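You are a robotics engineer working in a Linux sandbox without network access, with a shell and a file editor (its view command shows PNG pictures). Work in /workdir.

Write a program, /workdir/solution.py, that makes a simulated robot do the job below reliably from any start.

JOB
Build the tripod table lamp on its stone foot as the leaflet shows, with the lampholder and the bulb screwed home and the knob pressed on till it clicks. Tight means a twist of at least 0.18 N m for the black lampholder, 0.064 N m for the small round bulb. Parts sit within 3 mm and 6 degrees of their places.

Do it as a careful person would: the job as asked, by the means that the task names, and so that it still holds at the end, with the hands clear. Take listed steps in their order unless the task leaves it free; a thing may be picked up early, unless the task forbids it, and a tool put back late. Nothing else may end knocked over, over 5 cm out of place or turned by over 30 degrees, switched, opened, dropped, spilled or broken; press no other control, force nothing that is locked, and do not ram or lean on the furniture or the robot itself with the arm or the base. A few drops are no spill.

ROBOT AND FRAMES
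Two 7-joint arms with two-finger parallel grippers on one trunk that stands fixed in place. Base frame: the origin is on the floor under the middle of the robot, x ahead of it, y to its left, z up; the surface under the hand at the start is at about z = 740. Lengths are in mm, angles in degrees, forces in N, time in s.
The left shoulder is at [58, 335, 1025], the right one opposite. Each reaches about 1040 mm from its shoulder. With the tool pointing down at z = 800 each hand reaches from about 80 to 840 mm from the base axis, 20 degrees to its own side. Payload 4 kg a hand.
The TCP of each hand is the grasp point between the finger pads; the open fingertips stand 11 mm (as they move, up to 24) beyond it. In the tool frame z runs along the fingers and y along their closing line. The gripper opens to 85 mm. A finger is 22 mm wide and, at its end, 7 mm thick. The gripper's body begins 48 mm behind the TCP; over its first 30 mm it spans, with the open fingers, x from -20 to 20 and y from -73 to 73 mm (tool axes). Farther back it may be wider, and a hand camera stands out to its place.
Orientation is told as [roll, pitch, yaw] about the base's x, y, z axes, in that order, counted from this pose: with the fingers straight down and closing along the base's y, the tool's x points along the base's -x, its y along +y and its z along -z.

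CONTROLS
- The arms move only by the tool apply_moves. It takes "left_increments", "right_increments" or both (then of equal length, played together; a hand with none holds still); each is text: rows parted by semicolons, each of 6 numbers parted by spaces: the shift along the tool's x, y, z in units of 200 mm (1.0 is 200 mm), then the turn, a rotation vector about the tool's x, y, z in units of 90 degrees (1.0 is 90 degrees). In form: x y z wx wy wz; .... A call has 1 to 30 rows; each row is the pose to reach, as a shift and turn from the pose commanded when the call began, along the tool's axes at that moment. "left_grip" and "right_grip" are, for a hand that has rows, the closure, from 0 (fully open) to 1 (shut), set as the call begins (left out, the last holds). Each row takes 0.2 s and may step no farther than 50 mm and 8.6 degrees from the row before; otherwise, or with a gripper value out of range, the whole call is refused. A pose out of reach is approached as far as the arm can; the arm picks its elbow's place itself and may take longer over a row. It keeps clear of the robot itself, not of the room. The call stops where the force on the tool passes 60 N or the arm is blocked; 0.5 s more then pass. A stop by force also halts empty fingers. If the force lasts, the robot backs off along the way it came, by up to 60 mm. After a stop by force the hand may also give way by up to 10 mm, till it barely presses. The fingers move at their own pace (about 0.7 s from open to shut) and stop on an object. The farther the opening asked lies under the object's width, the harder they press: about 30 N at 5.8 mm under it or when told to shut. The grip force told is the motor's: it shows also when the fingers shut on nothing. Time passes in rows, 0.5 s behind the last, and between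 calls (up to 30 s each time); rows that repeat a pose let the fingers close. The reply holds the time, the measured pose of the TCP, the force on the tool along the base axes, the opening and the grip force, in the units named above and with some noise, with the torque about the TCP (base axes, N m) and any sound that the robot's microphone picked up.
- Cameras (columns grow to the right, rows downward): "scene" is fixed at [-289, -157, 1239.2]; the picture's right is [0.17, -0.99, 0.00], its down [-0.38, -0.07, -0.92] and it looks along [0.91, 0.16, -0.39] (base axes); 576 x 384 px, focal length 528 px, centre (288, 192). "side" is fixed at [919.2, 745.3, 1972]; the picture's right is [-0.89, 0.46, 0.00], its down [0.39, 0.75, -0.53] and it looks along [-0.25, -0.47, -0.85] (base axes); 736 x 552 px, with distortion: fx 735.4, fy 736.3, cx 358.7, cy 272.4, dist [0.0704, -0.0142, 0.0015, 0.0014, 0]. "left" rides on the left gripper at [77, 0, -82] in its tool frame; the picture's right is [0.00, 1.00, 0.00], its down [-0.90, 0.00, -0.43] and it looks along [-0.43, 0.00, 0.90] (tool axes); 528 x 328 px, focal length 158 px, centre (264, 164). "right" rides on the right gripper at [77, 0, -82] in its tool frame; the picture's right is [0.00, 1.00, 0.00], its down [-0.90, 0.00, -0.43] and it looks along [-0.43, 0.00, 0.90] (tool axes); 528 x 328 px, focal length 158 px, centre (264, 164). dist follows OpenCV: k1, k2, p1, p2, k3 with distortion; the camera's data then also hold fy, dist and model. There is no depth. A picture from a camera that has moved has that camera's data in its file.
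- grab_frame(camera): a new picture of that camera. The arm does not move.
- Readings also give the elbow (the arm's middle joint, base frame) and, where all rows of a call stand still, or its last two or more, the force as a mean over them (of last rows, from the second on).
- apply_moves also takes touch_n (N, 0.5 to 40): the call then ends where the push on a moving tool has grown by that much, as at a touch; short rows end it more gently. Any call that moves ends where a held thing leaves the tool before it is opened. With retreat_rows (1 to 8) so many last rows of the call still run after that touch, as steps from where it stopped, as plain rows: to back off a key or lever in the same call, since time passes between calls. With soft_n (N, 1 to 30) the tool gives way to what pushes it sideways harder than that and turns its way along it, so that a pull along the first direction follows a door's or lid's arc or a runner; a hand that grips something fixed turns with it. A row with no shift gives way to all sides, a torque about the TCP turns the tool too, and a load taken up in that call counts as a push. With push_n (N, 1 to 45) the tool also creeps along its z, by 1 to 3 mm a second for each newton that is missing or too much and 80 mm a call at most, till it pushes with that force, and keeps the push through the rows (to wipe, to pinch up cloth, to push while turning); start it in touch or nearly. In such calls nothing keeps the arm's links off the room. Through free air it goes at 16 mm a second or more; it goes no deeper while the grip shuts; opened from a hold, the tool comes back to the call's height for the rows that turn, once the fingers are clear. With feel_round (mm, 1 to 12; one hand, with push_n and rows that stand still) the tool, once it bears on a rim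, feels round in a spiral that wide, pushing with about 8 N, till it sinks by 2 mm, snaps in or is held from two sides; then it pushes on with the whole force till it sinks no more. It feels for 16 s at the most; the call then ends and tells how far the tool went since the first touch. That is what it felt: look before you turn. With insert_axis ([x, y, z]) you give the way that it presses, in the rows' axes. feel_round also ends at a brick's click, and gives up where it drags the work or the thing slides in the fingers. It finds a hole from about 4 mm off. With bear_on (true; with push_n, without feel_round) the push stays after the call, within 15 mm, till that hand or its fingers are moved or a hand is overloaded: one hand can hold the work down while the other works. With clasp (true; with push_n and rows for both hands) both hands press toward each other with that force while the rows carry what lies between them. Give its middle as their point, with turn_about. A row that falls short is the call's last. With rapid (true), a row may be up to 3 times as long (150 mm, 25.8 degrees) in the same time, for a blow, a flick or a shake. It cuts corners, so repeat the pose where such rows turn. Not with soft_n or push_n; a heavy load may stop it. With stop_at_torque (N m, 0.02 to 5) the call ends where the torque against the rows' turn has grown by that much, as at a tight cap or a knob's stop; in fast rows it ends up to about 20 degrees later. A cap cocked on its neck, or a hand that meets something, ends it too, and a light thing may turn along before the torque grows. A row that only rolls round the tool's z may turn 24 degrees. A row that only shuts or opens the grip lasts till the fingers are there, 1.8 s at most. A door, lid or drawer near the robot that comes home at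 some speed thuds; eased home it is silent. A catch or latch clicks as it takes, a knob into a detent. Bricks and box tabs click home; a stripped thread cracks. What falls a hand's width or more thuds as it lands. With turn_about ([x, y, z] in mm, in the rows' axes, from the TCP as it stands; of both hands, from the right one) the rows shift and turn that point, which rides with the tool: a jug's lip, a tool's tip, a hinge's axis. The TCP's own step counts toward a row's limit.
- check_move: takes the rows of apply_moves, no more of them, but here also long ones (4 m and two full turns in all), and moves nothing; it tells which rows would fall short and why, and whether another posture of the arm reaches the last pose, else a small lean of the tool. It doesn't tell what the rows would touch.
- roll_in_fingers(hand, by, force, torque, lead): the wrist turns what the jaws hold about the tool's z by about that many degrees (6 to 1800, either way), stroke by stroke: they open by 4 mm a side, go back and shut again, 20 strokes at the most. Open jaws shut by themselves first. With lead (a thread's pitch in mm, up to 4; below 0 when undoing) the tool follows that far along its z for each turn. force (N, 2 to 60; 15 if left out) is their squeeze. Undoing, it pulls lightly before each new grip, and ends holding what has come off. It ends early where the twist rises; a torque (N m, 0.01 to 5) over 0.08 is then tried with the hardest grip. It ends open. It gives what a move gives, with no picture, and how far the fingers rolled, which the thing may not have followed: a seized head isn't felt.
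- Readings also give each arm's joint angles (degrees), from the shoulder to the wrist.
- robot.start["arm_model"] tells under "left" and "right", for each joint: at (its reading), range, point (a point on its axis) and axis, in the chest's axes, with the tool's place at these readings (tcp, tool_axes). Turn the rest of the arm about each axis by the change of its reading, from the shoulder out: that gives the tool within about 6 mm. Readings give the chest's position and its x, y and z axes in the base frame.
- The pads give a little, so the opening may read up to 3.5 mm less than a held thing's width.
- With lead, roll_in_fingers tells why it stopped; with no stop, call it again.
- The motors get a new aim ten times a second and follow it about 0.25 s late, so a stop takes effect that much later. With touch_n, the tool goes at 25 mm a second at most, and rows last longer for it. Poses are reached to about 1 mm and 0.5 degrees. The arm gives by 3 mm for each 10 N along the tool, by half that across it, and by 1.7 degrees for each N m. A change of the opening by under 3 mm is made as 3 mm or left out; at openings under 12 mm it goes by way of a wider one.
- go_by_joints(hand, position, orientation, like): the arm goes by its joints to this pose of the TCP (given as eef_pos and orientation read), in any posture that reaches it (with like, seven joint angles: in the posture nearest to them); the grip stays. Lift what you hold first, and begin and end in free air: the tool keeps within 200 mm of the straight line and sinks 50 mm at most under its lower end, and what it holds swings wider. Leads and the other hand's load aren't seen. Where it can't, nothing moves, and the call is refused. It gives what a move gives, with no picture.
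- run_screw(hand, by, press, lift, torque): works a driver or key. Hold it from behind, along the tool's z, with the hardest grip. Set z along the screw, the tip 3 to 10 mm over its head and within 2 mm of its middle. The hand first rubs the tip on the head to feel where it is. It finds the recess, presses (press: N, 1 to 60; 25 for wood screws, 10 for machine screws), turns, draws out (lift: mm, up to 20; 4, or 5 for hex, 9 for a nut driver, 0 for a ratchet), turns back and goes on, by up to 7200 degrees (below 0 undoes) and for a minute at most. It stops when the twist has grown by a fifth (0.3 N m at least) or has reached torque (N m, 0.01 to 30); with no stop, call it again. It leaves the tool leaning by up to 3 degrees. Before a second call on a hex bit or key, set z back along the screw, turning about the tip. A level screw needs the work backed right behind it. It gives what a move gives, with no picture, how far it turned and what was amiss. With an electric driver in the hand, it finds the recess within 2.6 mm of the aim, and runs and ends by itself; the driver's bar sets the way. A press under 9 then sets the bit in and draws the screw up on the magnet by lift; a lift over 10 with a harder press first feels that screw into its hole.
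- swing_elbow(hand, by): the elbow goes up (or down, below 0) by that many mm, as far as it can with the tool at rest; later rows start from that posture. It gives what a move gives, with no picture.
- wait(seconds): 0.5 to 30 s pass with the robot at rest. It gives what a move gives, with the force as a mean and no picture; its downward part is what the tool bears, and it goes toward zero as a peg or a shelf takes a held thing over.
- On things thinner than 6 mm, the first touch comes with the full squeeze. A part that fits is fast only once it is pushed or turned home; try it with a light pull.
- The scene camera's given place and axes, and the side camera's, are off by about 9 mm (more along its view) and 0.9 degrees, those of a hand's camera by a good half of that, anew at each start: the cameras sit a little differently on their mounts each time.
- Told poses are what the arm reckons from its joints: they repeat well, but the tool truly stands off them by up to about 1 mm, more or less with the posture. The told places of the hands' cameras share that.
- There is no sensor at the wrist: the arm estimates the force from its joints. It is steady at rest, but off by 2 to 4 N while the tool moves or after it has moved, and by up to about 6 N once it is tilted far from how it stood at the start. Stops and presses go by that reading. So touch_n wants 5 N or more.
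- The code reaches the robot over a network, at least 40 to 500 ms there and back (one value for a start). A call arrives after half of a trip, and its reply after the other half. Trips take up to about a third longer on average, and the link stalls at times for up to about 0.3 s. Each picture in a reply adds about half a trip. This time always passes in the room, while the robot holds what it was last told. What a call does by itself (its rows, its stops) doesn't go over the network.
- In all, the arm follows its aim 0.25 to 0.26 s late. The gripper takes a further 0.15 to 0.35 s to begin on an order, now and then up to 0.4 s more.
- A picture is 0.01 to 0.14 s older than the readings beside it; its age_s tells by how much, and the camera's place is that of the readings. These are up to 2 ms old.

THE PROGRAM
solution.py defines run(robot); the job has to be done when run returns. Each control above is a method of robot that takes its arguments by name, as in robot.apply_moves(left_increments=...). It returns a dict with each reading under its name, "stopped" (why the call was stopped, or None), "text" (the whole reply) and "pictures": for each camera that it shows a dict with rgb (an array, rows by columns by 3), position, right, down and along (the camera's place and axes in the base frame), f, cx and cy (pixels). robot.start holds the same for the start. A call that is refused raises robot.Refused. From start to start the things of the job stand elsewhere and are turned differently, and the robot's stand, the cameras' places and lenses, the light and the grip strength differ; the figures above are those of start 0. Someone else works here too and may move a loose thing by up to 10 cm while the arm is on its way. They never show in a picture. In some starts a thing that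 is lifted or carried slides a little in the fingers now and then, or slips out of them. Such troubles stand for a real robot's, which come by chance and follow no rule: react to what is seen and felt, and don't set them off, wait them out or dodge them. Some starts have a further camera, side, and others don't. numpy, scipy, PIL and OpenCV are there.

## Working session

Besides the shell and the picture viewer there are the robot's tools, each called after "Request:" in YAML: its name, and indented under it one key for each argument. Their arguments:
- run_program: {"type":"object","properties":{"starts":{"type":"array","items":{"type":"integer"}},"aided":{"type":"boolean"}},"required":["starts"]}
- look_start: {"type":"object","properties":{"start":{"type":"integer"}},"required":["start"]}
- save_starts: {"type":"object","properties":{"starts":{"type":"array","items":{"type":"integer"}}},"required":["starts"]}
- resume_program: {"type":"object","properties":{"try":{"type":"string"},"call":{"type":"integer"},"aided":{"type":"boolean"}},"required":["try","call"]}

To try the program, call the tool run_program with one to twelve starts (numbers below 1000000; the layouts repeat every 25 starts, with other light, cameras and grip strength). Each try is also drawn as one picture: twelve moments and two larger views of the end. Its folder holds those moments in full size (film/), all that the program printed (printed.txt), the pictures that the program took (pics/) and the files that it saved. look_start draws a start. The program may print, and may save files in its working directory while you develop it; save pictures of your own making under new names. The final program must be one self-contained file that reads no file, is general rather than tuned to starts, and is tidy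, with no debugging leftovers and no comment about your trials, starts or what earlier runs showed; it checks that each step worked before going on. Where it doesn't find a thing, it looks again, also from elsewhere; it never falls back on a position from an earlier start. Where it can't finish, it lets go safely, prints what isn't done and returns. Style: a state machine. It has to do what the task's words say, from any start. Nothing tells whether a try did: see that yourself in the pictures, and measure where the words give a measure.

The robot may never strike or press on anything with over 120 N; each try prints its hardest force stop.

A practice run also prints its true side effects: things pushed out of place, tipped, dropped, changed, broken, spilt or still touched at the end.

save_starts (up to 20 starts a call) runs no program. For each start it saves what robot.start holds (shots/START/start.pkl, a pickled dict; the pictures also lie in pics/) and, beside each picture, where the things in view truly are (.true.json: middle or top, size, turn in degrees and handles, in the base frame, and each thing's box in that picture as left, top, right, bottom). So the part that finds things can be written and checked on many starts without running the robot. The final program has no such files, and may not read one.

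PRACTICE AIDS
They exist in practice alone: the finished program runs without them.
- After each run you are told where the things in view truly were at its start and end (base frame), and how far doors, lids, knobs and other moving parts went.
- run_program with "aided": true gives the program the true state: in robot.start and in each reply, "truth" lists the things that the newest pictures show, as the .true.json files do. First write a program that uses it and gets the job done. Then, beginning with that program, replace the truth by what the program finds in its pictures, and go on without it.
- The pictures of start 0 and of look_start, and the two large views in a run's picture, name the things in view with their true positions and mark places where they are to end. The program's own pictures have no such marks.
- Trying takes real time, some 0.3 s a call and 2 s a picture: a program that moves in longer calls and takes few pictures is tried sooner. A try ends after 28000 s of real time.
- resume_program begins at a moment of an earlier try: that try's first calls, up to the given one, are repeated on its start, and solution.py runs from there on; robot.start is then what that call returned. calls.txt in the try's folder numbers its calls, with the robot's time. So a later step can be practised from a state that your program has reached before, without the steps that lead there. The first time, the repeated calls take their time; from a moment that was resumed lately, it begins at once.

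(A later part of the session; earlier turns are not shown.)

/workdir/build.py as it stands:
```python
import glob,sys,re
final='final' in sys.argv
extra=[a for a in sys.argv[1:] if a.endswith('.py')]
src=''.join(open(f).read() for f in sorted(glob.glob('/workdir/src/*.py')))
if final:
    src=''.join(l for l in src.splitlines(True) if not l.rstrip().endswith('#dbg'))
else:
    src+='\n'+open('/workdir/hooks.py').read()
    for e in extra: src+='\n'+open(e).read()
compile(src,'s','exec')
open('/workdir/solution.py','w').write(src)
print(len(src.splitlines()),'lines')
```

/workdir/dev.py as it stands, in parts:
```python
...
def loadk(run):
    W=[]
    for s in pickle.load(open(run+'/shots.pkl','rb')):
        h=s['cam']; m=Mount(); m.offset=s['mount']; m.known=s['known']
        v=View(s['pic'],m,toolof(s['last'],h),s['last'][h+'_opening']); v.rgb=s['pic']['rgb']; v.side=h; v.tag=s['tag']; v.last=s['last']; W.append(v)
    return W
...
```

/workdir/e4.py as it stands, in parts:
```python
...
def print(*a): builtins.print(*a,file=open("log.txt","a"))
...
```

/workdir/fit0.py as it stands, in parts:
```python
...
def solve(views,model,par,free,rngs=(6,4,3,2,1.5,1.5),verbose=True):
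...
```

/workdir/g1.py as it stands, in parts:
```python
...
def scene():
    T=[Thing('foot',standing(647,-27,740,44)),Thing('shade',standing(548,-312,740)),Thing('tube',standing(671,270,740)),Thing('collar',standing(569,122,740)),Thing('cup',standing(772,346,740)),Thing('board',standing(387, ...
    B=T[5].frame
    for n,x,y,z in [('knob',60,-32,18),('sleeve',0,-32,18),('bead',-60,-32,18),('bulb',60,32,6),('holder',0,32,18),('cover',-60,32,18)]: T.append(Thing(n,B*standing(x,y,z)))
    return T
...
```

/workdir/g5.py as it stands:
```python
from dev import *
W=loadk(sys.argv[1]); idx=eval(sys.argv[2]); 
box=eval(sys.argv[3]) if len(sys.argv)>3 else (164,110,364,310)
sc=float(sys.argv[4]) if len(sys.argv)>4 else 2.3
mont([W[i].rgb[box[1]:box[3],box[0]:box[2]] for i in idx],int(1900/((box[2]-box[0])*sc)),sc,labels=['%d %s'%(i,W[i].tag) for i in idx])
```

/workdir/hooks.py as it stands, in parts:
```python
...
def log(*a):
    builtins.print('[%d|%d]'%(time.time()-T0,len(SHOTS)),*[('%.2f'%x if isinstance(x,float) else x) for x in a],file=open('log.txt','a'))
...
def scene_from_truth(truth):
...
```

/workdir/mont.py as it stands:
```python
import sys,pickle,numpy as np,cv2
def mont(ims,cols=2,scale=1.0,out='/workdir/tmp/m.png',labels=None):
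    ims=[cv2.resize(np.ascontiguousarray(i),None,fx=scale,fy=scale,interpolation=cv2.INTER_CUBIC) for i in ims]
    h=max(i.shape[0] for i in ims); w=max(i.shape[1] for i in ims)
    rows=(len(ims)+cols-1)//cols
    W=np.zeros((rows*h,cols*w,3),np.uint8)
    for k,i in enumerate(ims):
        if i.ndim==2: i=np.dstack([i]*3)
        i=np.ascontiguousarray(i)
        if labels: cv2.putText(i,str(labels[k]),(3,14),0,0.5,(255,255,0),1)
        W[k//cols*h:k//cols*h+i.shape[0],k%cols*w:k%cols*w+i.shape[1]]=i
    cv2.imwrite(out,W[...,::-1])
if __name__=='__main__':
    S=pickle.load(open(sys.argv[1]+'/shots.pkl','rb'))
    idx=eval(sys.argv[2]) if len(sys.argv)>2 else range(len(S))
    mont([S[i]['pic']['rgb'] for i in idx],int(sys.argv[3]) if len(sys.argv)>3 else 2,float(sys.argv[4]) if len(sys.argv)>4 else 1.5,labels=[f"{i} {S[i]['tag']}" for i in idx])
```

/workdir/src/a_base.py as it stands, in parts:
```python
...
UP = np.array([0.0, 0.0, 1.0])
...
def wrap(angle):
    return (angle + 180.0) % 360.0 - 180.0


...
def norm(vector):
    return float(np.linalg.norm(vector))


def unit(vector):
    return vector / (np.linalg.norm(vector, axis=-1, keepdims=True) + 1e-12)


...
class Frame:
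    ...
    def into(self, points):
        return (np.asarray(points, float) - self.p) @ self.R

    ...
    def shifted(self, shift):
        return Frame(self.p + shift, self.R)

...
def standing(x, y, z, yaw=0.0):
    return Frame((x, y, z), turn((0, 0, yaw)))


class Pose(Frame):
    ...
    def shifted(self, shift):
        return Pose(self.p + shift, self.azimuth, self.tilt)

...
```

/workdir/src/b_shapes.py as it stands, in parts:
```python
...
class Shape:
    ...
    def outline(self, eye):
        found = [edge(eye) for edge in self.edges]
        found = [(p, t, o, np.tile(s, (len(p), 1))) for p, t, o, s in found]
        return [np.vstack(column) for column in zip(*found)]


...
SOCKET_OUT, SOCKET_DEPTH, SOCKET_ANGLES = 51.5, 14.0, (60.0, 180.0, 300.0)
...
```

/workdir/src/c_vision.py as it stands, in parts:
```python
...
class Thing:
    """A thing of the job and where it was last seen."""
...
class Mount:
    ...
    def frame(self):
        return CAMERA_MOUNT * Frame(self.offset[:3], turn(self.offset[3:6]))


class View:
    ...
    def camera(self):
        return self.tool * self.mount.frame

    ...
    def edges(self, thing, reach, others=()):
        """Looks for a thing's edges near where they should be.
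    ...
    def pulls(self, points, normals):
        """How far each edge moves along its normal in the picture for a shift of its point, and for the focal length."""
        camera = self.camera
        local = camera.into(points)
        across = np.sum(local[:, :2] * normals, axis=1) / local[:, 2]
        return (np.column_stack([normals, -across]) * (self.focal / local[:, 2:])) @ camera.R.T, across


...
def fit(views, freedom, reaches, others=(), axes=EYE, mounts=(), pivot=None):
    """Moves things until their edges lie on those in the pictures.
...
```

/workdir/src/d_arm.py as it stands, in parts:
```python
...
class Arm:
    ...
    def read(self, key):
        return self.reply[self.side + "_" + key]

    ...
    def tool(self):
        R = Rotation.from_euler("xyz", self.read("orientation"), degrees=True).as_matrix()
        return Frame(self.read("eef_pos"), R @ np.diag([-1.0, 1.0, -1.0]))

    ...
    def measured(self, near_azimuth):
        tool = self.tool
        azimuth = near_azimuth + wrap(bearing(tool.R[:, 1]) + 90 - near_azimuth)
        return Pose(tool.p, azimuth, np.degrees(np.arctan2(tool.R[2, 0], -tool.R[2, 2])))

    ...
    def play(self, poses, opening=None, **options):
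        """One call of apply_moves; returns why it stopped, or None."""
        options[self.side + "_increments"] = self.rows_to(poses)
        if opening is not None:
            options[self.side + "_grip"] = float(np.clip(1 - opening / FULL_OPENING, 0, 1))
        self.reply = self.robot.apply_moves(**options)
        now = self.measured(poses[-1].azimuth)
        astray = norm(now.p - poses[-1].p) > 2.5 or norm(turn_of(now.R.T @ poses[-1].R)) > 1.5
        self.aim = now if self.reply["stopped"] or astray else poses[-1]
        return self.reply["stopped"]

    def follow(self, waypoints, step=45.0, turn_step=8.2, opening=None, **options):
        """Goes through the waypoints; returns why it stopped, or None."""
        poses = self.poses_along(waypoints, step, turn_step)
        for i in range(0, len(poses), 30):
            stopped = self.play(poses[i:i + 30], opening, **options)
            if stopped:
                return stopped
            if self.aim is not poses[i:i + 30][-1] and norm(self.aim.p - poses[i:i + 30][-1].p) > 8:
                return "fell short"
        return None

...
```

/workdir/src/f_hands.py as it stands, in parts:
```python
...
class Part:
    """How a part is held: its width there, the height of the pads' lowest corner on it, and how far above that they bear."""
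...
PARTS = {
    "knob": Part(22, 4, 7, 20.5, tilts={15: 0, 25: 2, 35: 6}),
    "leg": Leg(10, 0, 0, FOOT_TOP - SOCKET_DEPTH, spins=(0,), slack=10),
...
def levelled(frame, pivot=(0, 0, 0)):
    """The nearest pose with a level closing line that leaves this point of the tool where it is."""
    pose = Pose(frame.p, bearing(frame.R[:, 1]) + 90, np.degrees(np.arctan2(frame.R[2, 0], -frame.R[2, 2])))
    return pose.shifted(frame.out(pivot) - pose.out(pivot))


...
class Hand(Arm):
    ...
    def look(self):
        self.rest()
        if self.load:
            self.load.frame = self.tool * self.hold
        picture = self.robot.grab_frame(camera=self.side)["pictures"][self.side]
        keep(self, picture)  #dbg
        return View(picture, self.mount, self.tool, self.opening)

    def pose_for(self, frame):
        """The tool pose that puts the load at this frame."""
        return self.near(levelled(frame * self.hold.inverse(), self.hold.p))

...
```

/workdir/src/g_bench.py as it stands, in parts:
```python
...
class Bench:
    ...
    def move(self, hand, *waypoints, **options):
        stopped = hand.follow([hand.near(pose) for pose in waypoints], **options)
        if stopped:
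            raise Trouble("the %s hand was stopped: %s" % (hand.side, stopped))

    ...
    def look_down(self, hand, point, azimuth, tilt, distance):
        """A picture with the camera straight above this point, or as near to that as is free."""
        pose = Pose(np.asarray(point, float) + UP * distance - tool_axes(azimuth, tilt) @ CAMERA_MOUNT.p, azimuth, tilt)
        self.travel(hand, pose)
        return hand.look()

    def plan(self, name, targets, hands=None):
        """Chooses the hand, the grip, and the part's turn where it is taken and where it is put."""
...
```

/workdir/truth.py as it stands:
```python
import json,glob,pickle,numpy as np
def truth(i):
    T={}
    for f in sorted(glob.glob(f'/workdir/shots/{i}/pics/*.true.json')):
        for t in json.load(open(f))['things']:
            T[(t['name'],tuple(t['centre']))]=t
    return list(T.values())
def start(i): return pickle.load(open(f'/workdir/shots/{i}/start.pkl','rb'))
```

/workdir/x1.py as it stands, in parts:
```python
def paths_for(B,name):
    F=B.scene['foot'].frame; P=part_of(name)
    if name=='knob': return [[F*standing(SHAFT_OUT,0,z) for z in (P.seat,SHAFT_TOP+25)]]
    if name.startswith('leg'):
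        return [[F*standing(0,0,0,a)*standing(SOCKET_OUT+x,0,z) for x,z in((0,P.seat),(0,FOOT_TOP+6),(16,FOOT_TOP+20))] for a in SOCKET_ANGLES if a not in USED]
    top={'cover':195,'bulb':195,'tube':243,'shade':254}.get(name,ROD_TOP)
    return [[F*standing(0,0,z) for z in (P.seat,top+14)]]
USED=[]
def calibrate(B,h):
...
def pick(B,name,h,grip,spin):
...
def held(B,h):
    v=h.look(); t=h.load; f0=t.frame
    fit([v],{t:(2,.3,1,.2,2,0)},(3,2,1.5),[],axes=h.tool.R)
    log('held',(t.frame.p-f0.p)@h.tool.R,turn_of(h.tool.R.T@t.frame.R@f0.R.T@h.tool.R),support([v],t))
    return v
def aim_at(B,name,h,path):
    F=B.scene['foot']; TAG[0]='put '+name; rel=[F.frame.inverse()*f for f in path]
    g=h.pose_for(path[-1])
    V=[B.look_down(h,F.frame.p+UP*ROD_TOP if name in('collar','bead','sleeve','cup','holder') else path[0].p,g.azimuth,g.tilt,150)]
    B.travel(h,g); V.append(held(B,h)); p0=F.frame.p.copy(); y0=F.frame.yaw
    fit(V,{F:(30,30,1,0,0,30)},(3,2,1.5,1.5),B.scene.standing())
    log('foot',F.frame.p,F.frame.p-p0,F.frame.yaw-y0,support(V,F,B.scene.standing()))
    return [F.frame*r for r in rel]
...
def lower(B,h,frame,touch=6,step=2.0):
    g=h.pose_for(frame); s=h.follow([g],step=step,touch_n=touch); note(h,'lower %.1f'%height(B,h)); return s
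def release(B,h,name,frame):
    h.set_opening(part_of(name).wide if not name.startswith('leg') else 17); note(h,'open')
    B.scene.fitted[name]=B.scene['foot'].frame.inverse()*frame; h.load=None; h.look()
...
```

View /workdir/tmp/m.png

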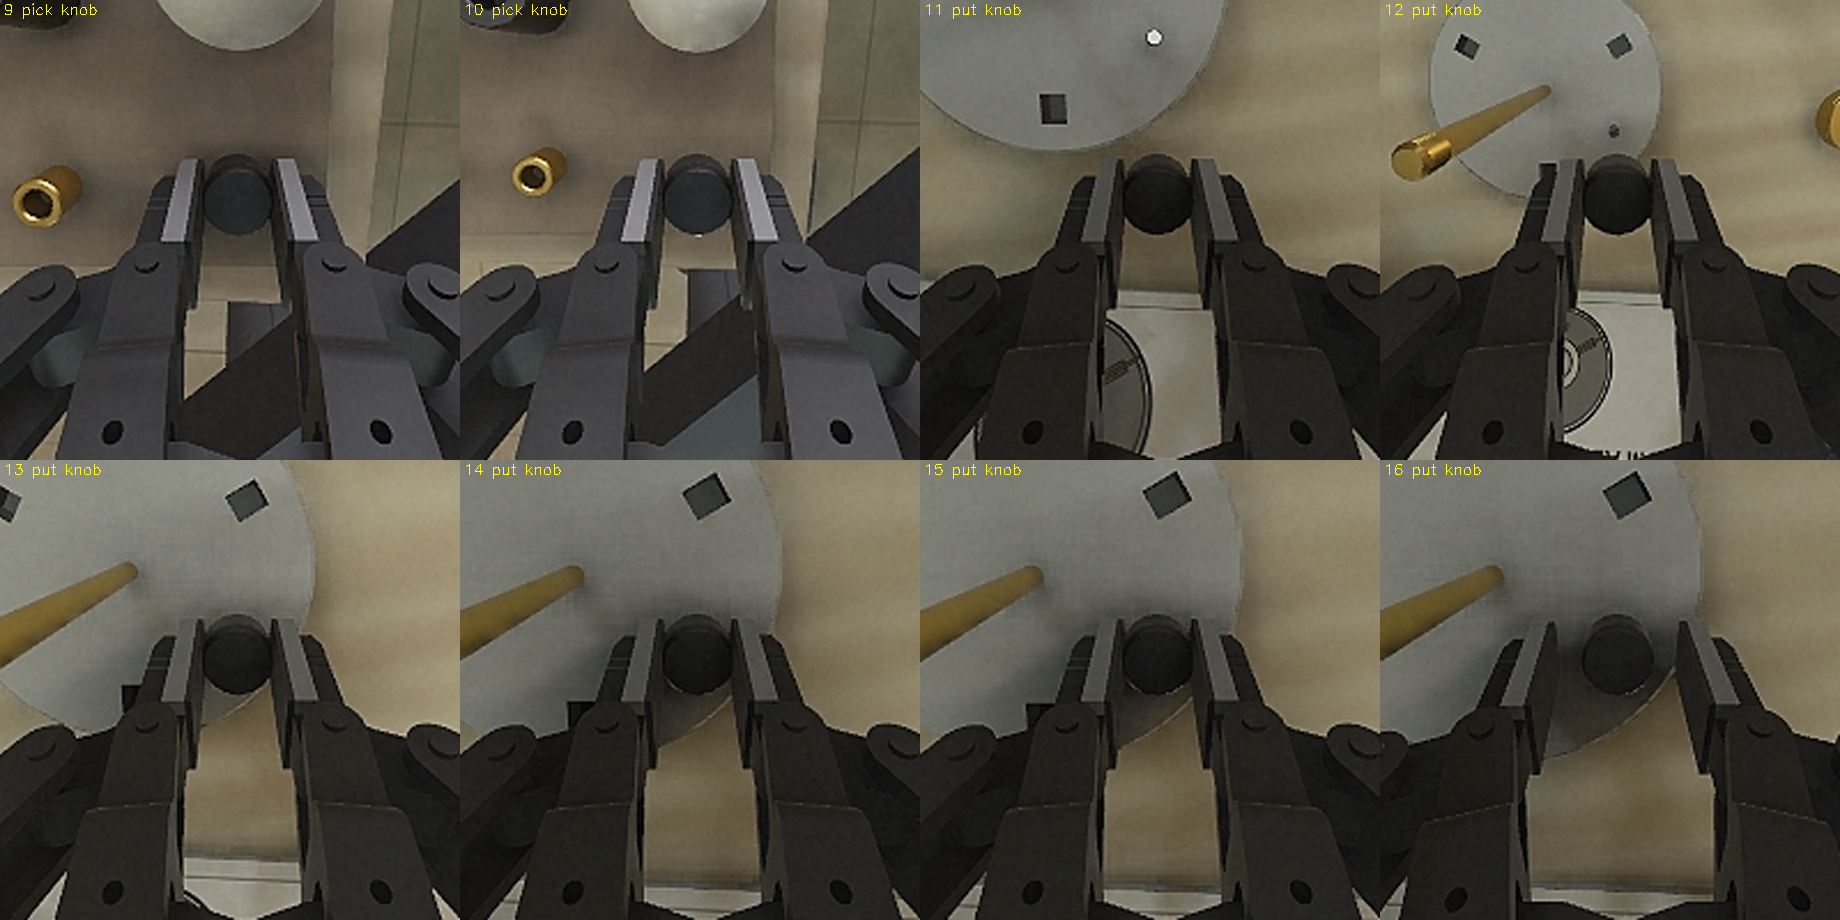

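```bash
cd /workdir && python3 - <<'EOF'
s=open('src/d_arm.py').read()
a=s.index("        now = self.measured(poses[-1].azimuth)"); b=s.index("    def follow(")
s=s[:a]+'''        self.aim = self.measured(poses[-1].azimuth) if self.reply["stopped"] else poses[-1]
        return self.reply["stopped"]

'''+s[b:]
s=s.replace('''            if self.aim is not poses[i:i + 30][-1] and norm(self.aim.p - poses[i:i + 30][-1].p) > 8:
                return "fell short"
''','''            if not options and norm(self.aim.p - self.tool.p) > 8:
                return "fell short"
''')
open('src/d_arm.py','w').write(s)
s=open('src/f_hands.py').read()
s=s.replace('Part(22, 4, 7, 20.5,','Part(22, 4, 7, 23,')
open('src/f_hands.py','w').write(s)
EOF
cat > x2.py <<'EOF'
HAND=1
def job(B,h):
    calibrate(B,h)
    for name in ('leg 0','leg 1','leg 2'):
        h,grip,spin,path=B.plan(name,paths_for(B,name),[h]); g=levelled(grip); log('plan',name,g.p,g.azimuth,g.tilt,spin,path[0].yaw)
        USED.append(min(SOCKET_ANGLES,key=lambda a:abs(wrap(a+B.scene['foot'].frame.yaw-path[0].yaw))))
        pick(B,name,h,grip,spin)
        path=aim_at(B,name,h,path)
        B.move(h,h.pose_for(path[2]),h.pose_for(path[1]),step=10); held(B,h)
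        lower(B,h,path[0].shifted(-UP*3),step=1.5); held(B,h)
        release(B,h,name,path[0])
        B.move(h,h.aim.shifted(UP*30),step=8); h.look()
    B.look_down(h,B.scene['foot'].frame.p,0,25,300)
    log(h.follow([h.aim.shifted(np.array([400,0,100]))])); log(h.reply['text']); log(h.aim.p); h.follow([h.aim.shifted(UP*10)]); log(h.aim.p,h.tool.p)
EOF
python3 build.py x1.py x2.py
```

```text
1212 lines
```

Request:
run_program:
  starts: [9]
  aided: true

```text
start 9: the program ran to its end; ended at 194 s after 153 calls; force stops 0; side effects: none; picture: runs/012_start9/film.png
truly, at the start (base frame, mm): stone lamp foot middle [641.0, -141.0, 825.0], turned 95.0 degrees; oak lamp leg middle [563.0, 107.0, 804.0], turned -157.0 degrees; oak lamp leg middle [579.0, 69.0, 804.0], turned -157.0 degrees; oak lamp leg middle [595.0, 30.0, 804.0], turned -157.0 degrees; brass leg collar middle [813.0, -47.0, 748.0], turned 53.0 degrees; walnut bead middle [350.0, -61.0, 766.0], turned -133.0 degrees; brass neck sleeve middle [309.0, -105.0, 766.0], turned -133.0 degrees; brass lamp cup middle [650.0, 247.0, 746.0], turned 12.0 degrees; cream cover sleeve middle [397.0, -104.0, 774.0], turned -133.0 degrees; opal diffuser tube middle [773.0, 69.0, 786.0], turned 82.0 degrees; navy lampshade middle [469.0, -283.0, 787.0], turned -24.0 degrees; black lampholder middle [356.0, -148.0, 775.0], turned -133.0 degrees; small round bulb middle [315.0, -192.0, 779.0], turned -133.0 degrees; black dimmer knob middle [268.0, -149.0, 766.0], turned -133.0 degrees; leg rack middle [577.0, 67.0, 751.0], turned -157.0 degrees; lamp fittings board middle [332.0, -127.0, 753.0], turned -133.0 degrees
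truly, at the end (base frame, mm): stone lamp foot middle [641.0, -141.0, 825.0], turned 95.0 degrees; oak lamp leg middle [610.0, -143.0, 805.0], turned -176.0 degrees; oak lamp leg middle [658.0, -164.0, 819.0], turned -56.0 degrees; oak lamp leg middle [654.0, -111.0, 818.0], turned 65.0 degrees; brass leg collar middle [813.0, -47.0, 748.0], turned 53.0 degrees; walnut bead middle [350.0, -61.0, 766.0], turned -133.0 degrees; brass neck sleeve middle [309.0, -105.0, 766.0], turned -133.0 degrees; brass lamp cup middle [650.0, 247.0, 746.0], turned 12.0 degrees; cream cover sleeve middle [397.0, -104.0, 774.0], turned -133.0 degrees; opal diffuser tube middle [773.0, 69.0, 786.0], turned 82.0 degrees; navy lampshade middle [469.0, -283.0, 787.0], turned -24.0 degrees; black lampholder middle [356.0, -148.0, 775.0], turned -133.0 degrees; small round bulb middle [315.0, -192.0, 779.0], turned -133.0 degrees; black dimmer knob middle [268.0, -149.0, 766.0], turned -133.0 degrees; lamp leaflet middle [880.0, -275.0, 873.0], turned -149.0 degrees; leg rack middle [576.0, 67.0, 751.0], turned -157.0 degrees
```

```bash
cd /workdir && cut -c1-330 runs/012_start9/log.txt | grep -v '^left_\|^right_\|^chest' | tail -n +13 | sed 's/the force on the tool changed.*got//'
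```

```text
[23|6] plan leg 0 [-27.62  -0.   105.61] 180.00 15.00 0.00 -175.22
[28|8] leg 0 seen [542.57  98.27 746.54] [0.39 0.42 0.04] [-0.26 -3.02 -0.01] (0.6929939791560173, 64)
[29|8] at grip right p [573.3 111.4 850.6] d [0.18 0.26 0.05] F [-1.1 -0.7 -0.2] op 20.30 g 0.10 stop None [] J [ 24  60 -46  62  50  65 -45] ease 96 tw -19
[32|10] shut right p [573.3 111.5 850.9] d [0.18 0.36 0.35] F [-1.6 -0.7 -0.2] op 10.10 g 36.80 stop None [] J [ 24  60 -46  62  50  65 -45] ease 96 tw -19
[34|10] lifted right p [573.4 111.6 876.4] d [0.28 0.46 0.85] F [-1.3 -0.2 -0.7] op 10.10 g 37.20 stop None [] J [ 24  58 -47  60  48  68 -44] ease 90 tw -19
[35|11] held [-2.36 -0.18 -0.76] [-0.14 -0.23  0.  ] (0.7427681798520297, 23)
[43|13] held [-1.05 -0.21 -0.06] [-0.16  0.48  0.  ] (0.5835974527441937, 23)
[44|13] foot [ 641.3  -140.44  738.06] [-0.01  0.11 -0.84] -0.19 (0.871612971079977, 152)
[46|14] held [ 0.15 -0.12  0.28] [-0.11  0.56 -0.  ] (0.6259509915890902, 23)
[49|14] lower 7.9 right p [ 618.8 -142.6  852. ] d [0. 0. 0.] F [-0.9 -0.5 -0.4] op 10.10 g 37.80 stop stopped in row 16 (right hand):  [] J [ -3  47 -42  88  50  48 -53] ease 97 tw -17
[50|15] held [-1.07 -0.18  0.33] [-0.12 -0.13  0.  ] (0.4160469884457796, 23)
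[51|15] open right p [ 618.2 -142.4  852. ] d [-0.6  0.2  0. ] F [-1.2  0.2 -0.8] op 16.70 g 0.10 stop None [] J [ -3  47 -42  89  50  48 -53] ease 97 tw -17
[54|17] plan leg 1 [-22.62  -0.    96.61] 180.00 15.00 0.00 -55.41
[58|19] leg 1 seen [556.84  58.   746.61] [-1.75 -1.18  0.11] [ 0.37 -4.11  0.01] (0.7992696950310155, 76)
[59|19] at grip right p [582.6  70.6 841.2] d [-1.14  0.5  -0.14] F [-1.1 -1.9 -0.6] op 20.00 g 0.10 stop None [] J [ 19  58 -45  66  48  62 -43] ease 110 tw -16
[62|21] shut right p [582.7  70.6 841.5] d [-1.04  0.5   0.16] F [-1.1 -2.2 -0.6] op 10.10 g 37.50 stop None [] J [ 19  58 -45  66  48  62 -43] ease 110 tw -16
[63|21] lifted right p [582.6  70.8 866.8] d [-1.14  0.7   0.46] F [-1.4 -2.  -0.8] op 10.10 g 37.90 stop None [] J [ 19  57 -46  65  46  64 -42] ease 105 tw -16
[65|22] held [-3.76  0.21 -1.05] [ 0.14 -1.32 -0.  ] (0.535286075592041, 25)
[74|24] held [ 0.39  0.22 -0.01] [ 0.16  1.   -0.  ] (0.5409680480957032, 25)
[74|24] foot [ 640.37 -140.03  737.23] [-0.93  0.41 -0.83] 0.00 (0.7869921498182344, 123)
[76|25] held [-0.94  0.27 -0.36] [ 0.24 -0.59 -0.  ] (0.6562462348937989, 25)
[78|25] lower 22.6 right p [ 657.  -164.   856.6] d [0. 0. 0.] F [-0.5  0.   0.8] op 10.10 g 38.20 stop stopped in row 7 (right hand):  [] J [-11  70 -67  50  45  86  91] ease 62 tw 115
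[80|26] held [2.35 0.29 0.51] [ 0.12  1.84 -0.  ] (0.6657076454162598, 25)
[81|26] open right p [ 657.  -163.9  856.6] d [0.  0.1 0. ] F [-0.3  0.1  0.3] op 16.70 g 0.00 stop None [] J [-11  70 -67  50  45  86  91] ease 62 tw 115
[83|28] plan leg 2 [-24.41  -0.    96.96] 180.00 7.00 0.00 64.60
[90|30] leg 2 seen [576.52  21.92 746.6 ] [1.52 1.4  0.1 ] [-0.26 -1.78 -0.  ] (0.7410013381172629, 68)
[91|30] at grip right p [600.5  32.  841.6] d [-1.43 -0.23 -1.15] F [1.8 0.6 0.5] op 20.00 g 0.10 stop None [] J [ 18  59 -41  60  40  68 -33] ease 88 tw -11
[95|32] shut right p [600.6  32.1 842.1] d [-1.33 -0.13 -0.65] F [1.3 0.9 0.5] op 10.10 g 37.80 stop None [] J [ 18  59 -41  60  40  68 -33] ease 88 tw -11
[97|32] lifted right p [601.1  31.8 867.8] d [-0.83 -0.43  0.05] F [ 0.8 -1.1 -0.3] op 10.10 g 38.00 stop None [] J [ 18  58 -42  58  39  71 -31] ease 82 tw -11
[98|33] held [ 1.46 -0.55  0.81] [-0.35  1.46  0.  ] (0.8769246368408204, 25)
[110|35] held [-0.17 -0.54  0.56] [-0.42  0.63  0.  ] (0.8500063552856446, 25)
[110|35] foot [ 640.98 -140.21  737.69] [ 0.61 -0.18  0.45] 0.36 (0.7647458666846866, 105)
[113|36] held [-0.28 -0.33 -0.05] [-0.26 -0.37  0.  ] (0.44463765716552733, 25)
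[114|36] lower 22.8 right p [ 652.9 -114.9  856.7] d [0. 0. 0.] F [-0.8  0.3 -1. ] op 10.10 g 37.50 stop stopped in row 7 (right hand):  [] J [  16   59  -17   48   19   80 -145] ease 40 tw -137
[116|37] held [-1.13 -0.37  0.6 ] [-0.3   0.22  0.  ] (0.375, 24)
[116|37] open right p [ 653.2 -113.8  856.5] d [ 0.3  1.1 -0.2] F [-1.2  0.1 -1. ] op 16.70 g 0.00 stop None [] J [  16   59  -17   48   19   80 -145] ease 40 tw -137
[124|40] fell short
[124|40] t: 192.7
right hand out of reach, approached as far as the arm can: row 7 (row 7: joint 4 at its end (1 is at the shoulder); short by 29.0 mm and 0.0 degrees)
right joints allow a turn about the tool's z of: [150.0, -190.0]
[124|40] [1005.64 -140.21 1031.28]
[124|40] [1005.64 -140.21 1041.28] [ 855.2 -140.6 1004. ]
```

```bash
cd /workdir && python3 g5.py runs/012_start9 "[6,7,9,10,11,12,13,14,16,24,25,27,35,36,38,39]" "(144,70,384,300)" 1.95
```

```text
(no output)
```

View /workdir/tmp/m.png

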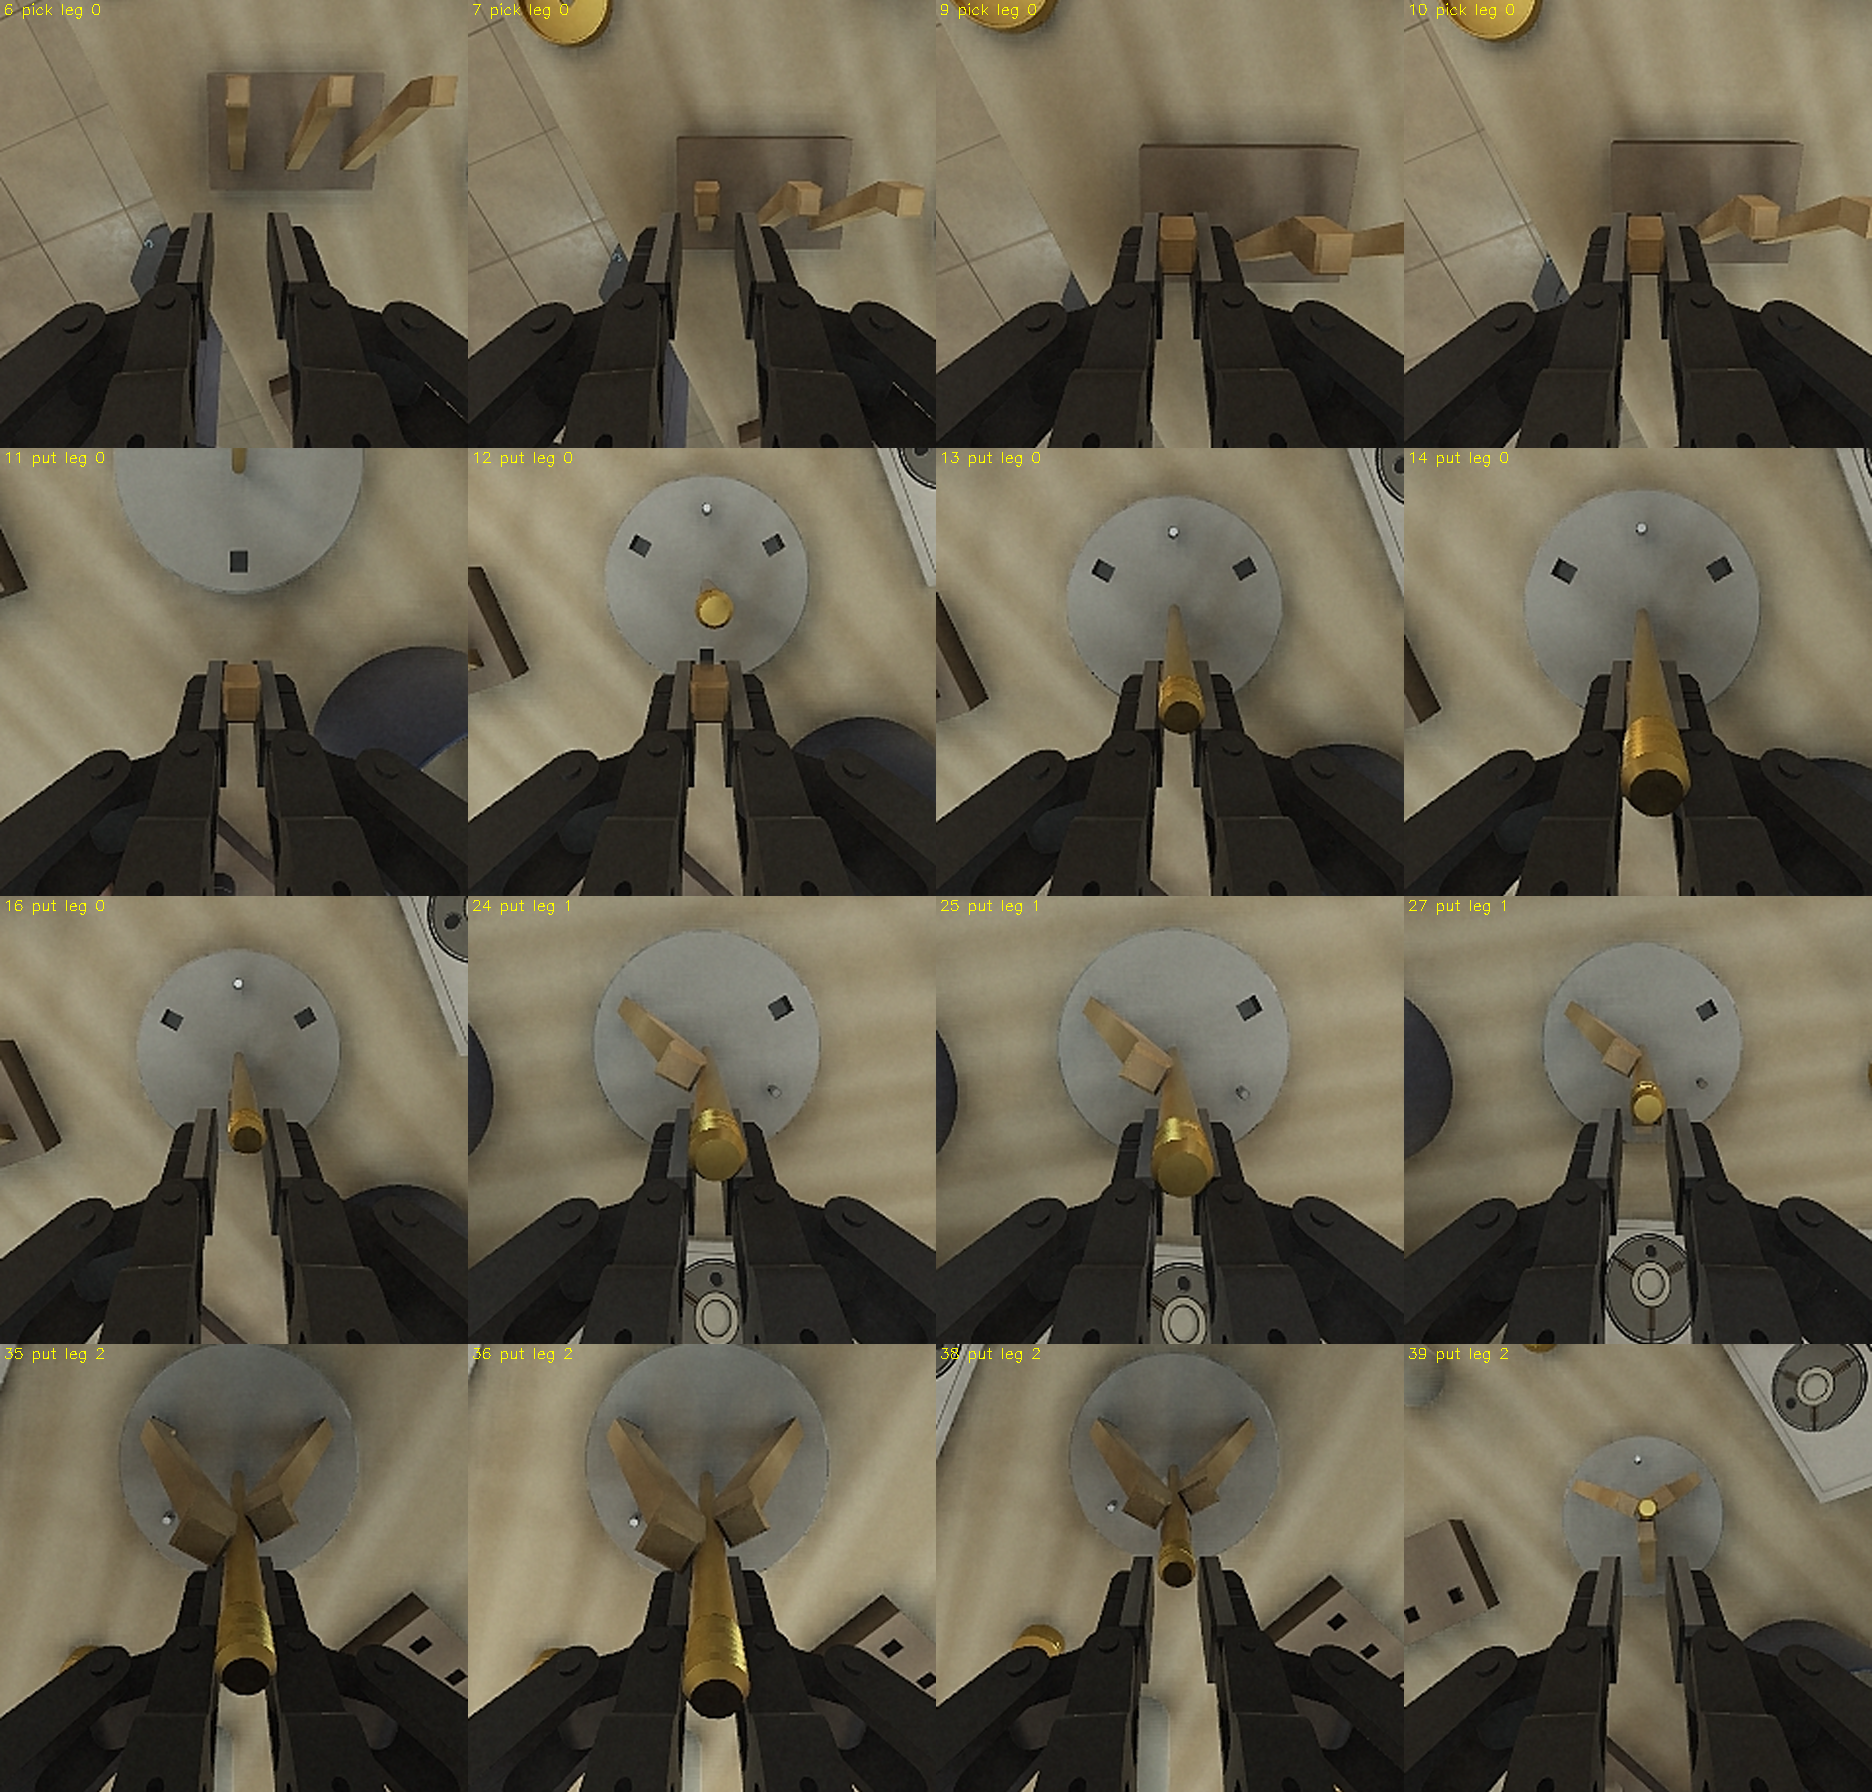

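```bash
cd /workdir && cat >> dev.py <<'EOF'
def residuals(pairs,others,reach=1.5,label=''):
    """pairs: (view, thing). Per edge primitive: offset outward (horizontal) and up, in mm."""
    sh=pairs[0][1].shape
    for k,e in enumerate(sh.edges):
        A=[];b=[];w=[];P=[]
        for v,t in pairs:
            s1=copy.copy(sh); s1.edges=[e]; t1=Thing(t.name,t.frame,s1)
            pts,n,shift,g=v.edges(t1,reach,[o for o in others if o.name!=t.name]+[t])
            if not len(pts): continue
            allp,_,out,_=s1.outline(t.frame.into(v.camera.p)); loc=t.frame.into(pts)
            o=out[np.linalg.norm(loc[:,None]-allp[None],axis=2).argmin(1)]*[1,1,0]; o=unit(o)@t.frame.R.T
            pull,_=v.pulls(pts,n); A.append(np.c_[(pull*o).sum(1),pull@t.frame.R[:,2]]); b.append(shift); w.append(np.clip((g-4)/12,0,1)); P.append(loc)
        if not A: continue
        A=np.vstack(A);b=np.concatenate(b);w=np.concatenate(w);P=np.vstack(P); x=np.zeros(2)
        for _ in range(8):
            r=w/(1+((b-A@x)/.3)**2); H=A.T@(A*r[:,None])+np.eye(2)*.05; x=np.linalg.solve(H,A.T@(r*b))
        print('%s %2d n=%4d w=%.2f at r=%.1f z=%.1f  d_out=%.2f d_z=%.2f +-%s mad=%.2f'%(label,k,len(b),w.mean(),np.hypot(P[:,0],P[:,1]).mean(),P[:,2].mean(),x[0],x[1],np.sqrt(np.diag(np.linalg.inv(H)))*.3,np.median(abs(b-A@x)[w>.3]) if (w>.3).any() else -1))
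EOF
cat > g7.py <<'EOF'
from dev import *
W=loadk('runs/012_start9'); S=scene_from_truth(truth(9)); T=S.standing()
m=W[8].mount
W2=loadk('runs/011_start9')
V=W[:8]+W[11:15]+W2[6:9]+W2[11:15]
for v in V: v.mount=m
fr={t:(.4,.4,0,0,0,.4 if t.name in('foot','board','rack') else 0) for t in T if not t.name.startswith('leg')}
fit(V,fr,(2,1.5,1.5),T,mounts=[m]); print(m.offset)
for t in T:
    if t.name.startswith('leg'): continue
    VV=V if t.name!='knob' else W[:8]+W2[6:9]
    print(t.name,t.frame.p,t.frame.yaw); residuals([(v,t) for v in VV],T,label='   ')
EOF
python3 g7.py
```

```text
[-1.46  4.87 11.26 -0.22 -0.36  0.37  0.25]
foot [ 640.89 -140.82  740.  ] 4.7695851484629035
     0 n= 491 w=0.89 at r=70.0 z=20.0  d_out=-0.58 d_z=-0.37 +-[0.03 0.05] mad=0.53
     1 n= 180 w=0.93 at r=3.6 z=86.3  d_out=0.06 d_z=-0.00 +-[0.02 1.34] mad=0.28
     2 n=  39 w=1.00 at r=51.7 z=20.0  d_out=0.14 d_z=1.73 +-[0.06 0.23] mad=0.12
     3 n=  39 w=1.00 at r=45.7 z=20.0  d_out=1.00 d_z=2.20 +-[0.06 0.21] mad=0.07
     4 n=  39 w=1.00 at r=51.7 z=20.0  d_out=0.55 d_z=1.59 +-[0.06 0.21] mad=0.10
     5 n=  39 w=1.00 at r=57.3 z=20.0  d_out=-0.36 d_z=2.29 +-[0.07 0.22] mad=0.11
     6 n=  33 w=0.97 at r=51.7 z=20.0  d_out=0.36 d_z=2.06 +-[0.09 0.27] mad=0.10
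     7 n=  30 w=1.00 at r=45.7 z=20.0  d_out=0.50 d_z=1.29 +-[0.12 0.28] mad=0.04
     8 n=  33 w=1.00 at r=51.7 z=20.0  d_out=0.20 d_z=2.16 +-[0.09 0.21] mad=0.12
     9 n=  33 w=0.90 at r=57.3 z=20.0  d_out=-0.00 d_z=1.73 +-[0.14 0.28] mad=0.14
    10 n=  30 w=1.00 at r=51.7 z=20.0  d_out=0.10 d_z=2.35 +-[0.08 0.36] mad=0.09
    11 n=  35 w=1.00 at r=45.7 z=20.0  d_out=0.75 d_z=2.17 +-[0.1  0.17] mad=0.10
    12 n=  30 w=1.00 at r=51.7 z=20.0  d_out=0.49 d_z=2.06 +-[0.08 0.16] mad=0.07
    13 n=  24 w=1.00 at r=57.3 z=20.0  d_out=0.11 d_z=1.42 +-[0.21 0.71] mad=0.08
collar [813.23 -47.54 740.  ] 52.99999999999999
     0 n= 273 w=0.99 at r=20.3 z=16.0  d_out=0.00 d_z=-0.34 +-[0.03 0.04] mad=0.29
     1 n= 144 w=1.00 at r=20.3 z=0.0  d_out=0.28 d_z=0.57 +-[0.1  0.15] mad=0.17
     2 n=  71 w=0.96 at r=20.3 z=7.9  d_out=0.15 d_z=-0.00 +-[0.07 1.34] mad=0.39
     3 n=  96 w=1.00 at r=4.2 z=16.0  d_out=0.23 d_z=-0.55 +-[0.04 0.06] mad=0.21
bead [349.8 -60.7 758. ] -133.0
     0 n= 182 w=0.82 at r=12.0 z=8.2  d_out=-0.08 d_z=0.51 +-[0.03 0.07] mad=0.22
     1 n=  60 w=1.00 at r=4.2 z=16.0  d_out=0.31 d_z=-0.08 +-[0.04 0.06] mad=0.14
sleeve [ 308.8  -105.08  758.  ] -133.0
     0 n=  84 w=0.99 at r=7.5 z=16.0  d_out=-0.37 d_z=-0.50 +-[0.04 0.14] mad=0.46
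     1 n=  26 w=0.98 at r=7.5 z=0.0  d_out=-0.62 d_z=0.04 +-[0.15 0.35] mad=0.32
     2 n=  40 w=0.98 at r=7.5 z=8.0  d_out=-0.35 d_z=0.00 +-[0.07 1.34] mad=0.42
     3 n=  84 w=0.99 at r=4.2 z=16.0  d_out=0.35 d_z=0.22 +-[0.04 0.11] mad=0.31
cup [650.44 247.33 740.  ] 12.0
     0 n= 140 w=1.00 at r=31.0 z=13.0  d_out=-0.14 d_z=-1.01 +-[0.05 0.09] mad=0.27
     1 n=  78 w=1.00 at r=31.0 z=0.0  d_out=0.28 d_z=0.21 +-[0.1  0.13] mad=0.22
     2 n=  18 w=1.00 at r=31.0 z=6.5  d_out=-0.29 d_z=-0.00 +-[0.13 1.34] mad=0.32
     3 n=  36 w=1.00 at r=4.3 z=3.0  d_out=0.49 d_z=-0.72 +-[0.08 0.15] mad=0.14
cover [ 396.63 -104.41  758.  ] -133.0
     0 n= 153 w=1.00 at r=16.5 z=32.0  d_out=-0.05 d_z=-0.00 +-[0.02 0.03] mad=0.27
     1 n=  77 w=0.82 at r=16.5 z=0.0  d_out=-0.10 d_z=1.01 +-[0.09 0.17] mad=0.20
     2 n= 103 w=1.00 at r=16.5 z=15.9  d_out=0.00 d_z=0.00 +-[0.03 1.34] mad=0.26
     3 n= 126 w=1.00 at r=13.7 z=32.0  d_out=-0.05 d_z=0.04 +-[0.02 0.03] mad=0.26
tube [773.05  68.71 740.  ] 82.0
     0 n= 105 w=1.00 at r=28.0 z=92.0  d_out=0.04 d_z=-0.52 +-[0.04 0.05] mad=0.22
     1 n=  91 w=1.00 at r=24.6 z=92.0  d_out=0.43 d_z=-0.51 +-[0.04 0.05] mad=0.20
     2 n= 148 w=0.89 at r=28.0 z=45.2  d_out=0.19 d_z=-0.00 +-[0.04 1.34] mad=0.28
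     3 n= 190 w=0.50 at r=28.0 z=0.0  d_out=0.28 d_z=0.34 +-[0.13 0.16] mad=0.29
shade [ 468.81 -283.93  740.  ] -24.000000000000004
     0 n= 123 w=0.83 at r=75.0 z=93.5  d_out=-0.49 d_z=0.69 +-[0.05 0.06] mad=0.42
     1 n= 101 w=0.99 at r=31.0 z=93.0  d_out=0.06 d_z=-0.15 +-[0.04 0.05] mad=0.24
     2 n=  47 w=1.00 at r=19.8 z=93.0  d_out=0.14 d_z=0.04 +-[0.07 0.07] mad=0.30
holder [ 356.05 -148.34  758.  ] -133.0
     0 n= 140 w=0.96 at r=13.0 z=34.0  d_out=-0.38 d_z=-0.23 +-[0.03 0.06] mad=0.37
     1 n=  51 w=1.00 at r=13.0 z=0.0  d_out=-0.30 d_z=0.76 +-[0.08 0.15] mad=0.16
     2 n= 106 w=0.99 at r=13.0 z=16.3  d_out=-0.26 d_z=0.00 +-[0.03 1.34] mad=0.28
bulb [ 315.03 -192.58  746.  ] -133.0
     0 n= 230 w=1.00 at r=18.6 z=50.1  d_out=0.03 d_z=-0.12 +-[0.02 0.06] mad=0.24
knob [ 268.02 -148.84  758.  ] -133.0
     0 n= 119 w=0.88 at r=11.0 z=16.0  d_out=0.03 d_z=-1.94 +-[0.04 0.15] mad=0.32
     1 n=  36 w=1.00 at r=11.0 z=0.0  d_out=-0.19 d_z=0.54 +-[0.1  0.25] mad=0.16
     2 n=  48 w=1.00 at r=11.0 z=8.0  d_out=-0.25 d_z=0.00 +-[0.06 1.34] mad=0.30
rack [576.92  67.33 740.  ] -157.08514520242
     0 n= 110 w=0.99 at r=66.2 z=22.0  d_out=0.06 d_z=-0.22 +-[0.08 0.11] mad=0.09
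     1 n=  80 w=0.99 at r=51.9 z=22.0  d_out=-0.03 d_z=-0.52 +-[0.09 0.25] mad=0.14
     2 n=  23 w=0.94 at r=66.0 z=22.0  d_out=-0.13 d_z=-0.18 +-[0.13 0.29] mad=0.11
     3 n=  96 w=0.94 at r=52.9 z=22.0  d_out=0.10 d_z=0.29 +-[0.06 0.25] mad=0.09
board [ 332.35 -126.61  740.  ] -132.8953200003637
     0 n=  83 w=0.89 at r=73.1 z=18.0  d_out=0.12 d_z=-0.45 +-[0.04 0.08] mad=0.17
     1 n=  40 w=1.00 at r=94.2 z=18.0  d_out=-0.01 d_z=0.19 +-[0.09 0.12] mad=0.13
     2 n=  53 w=0.67 at r=78.0 z=18.0  d_out=0.05 d_z=-0.24 +-[0.17 0.39] mad=0.31
     3 n=  51 w=0.91 at r=94.0 z=18.0  d_out=-0.56 d_z=1.05 +-[0.13 0.37] mad=0.14
```

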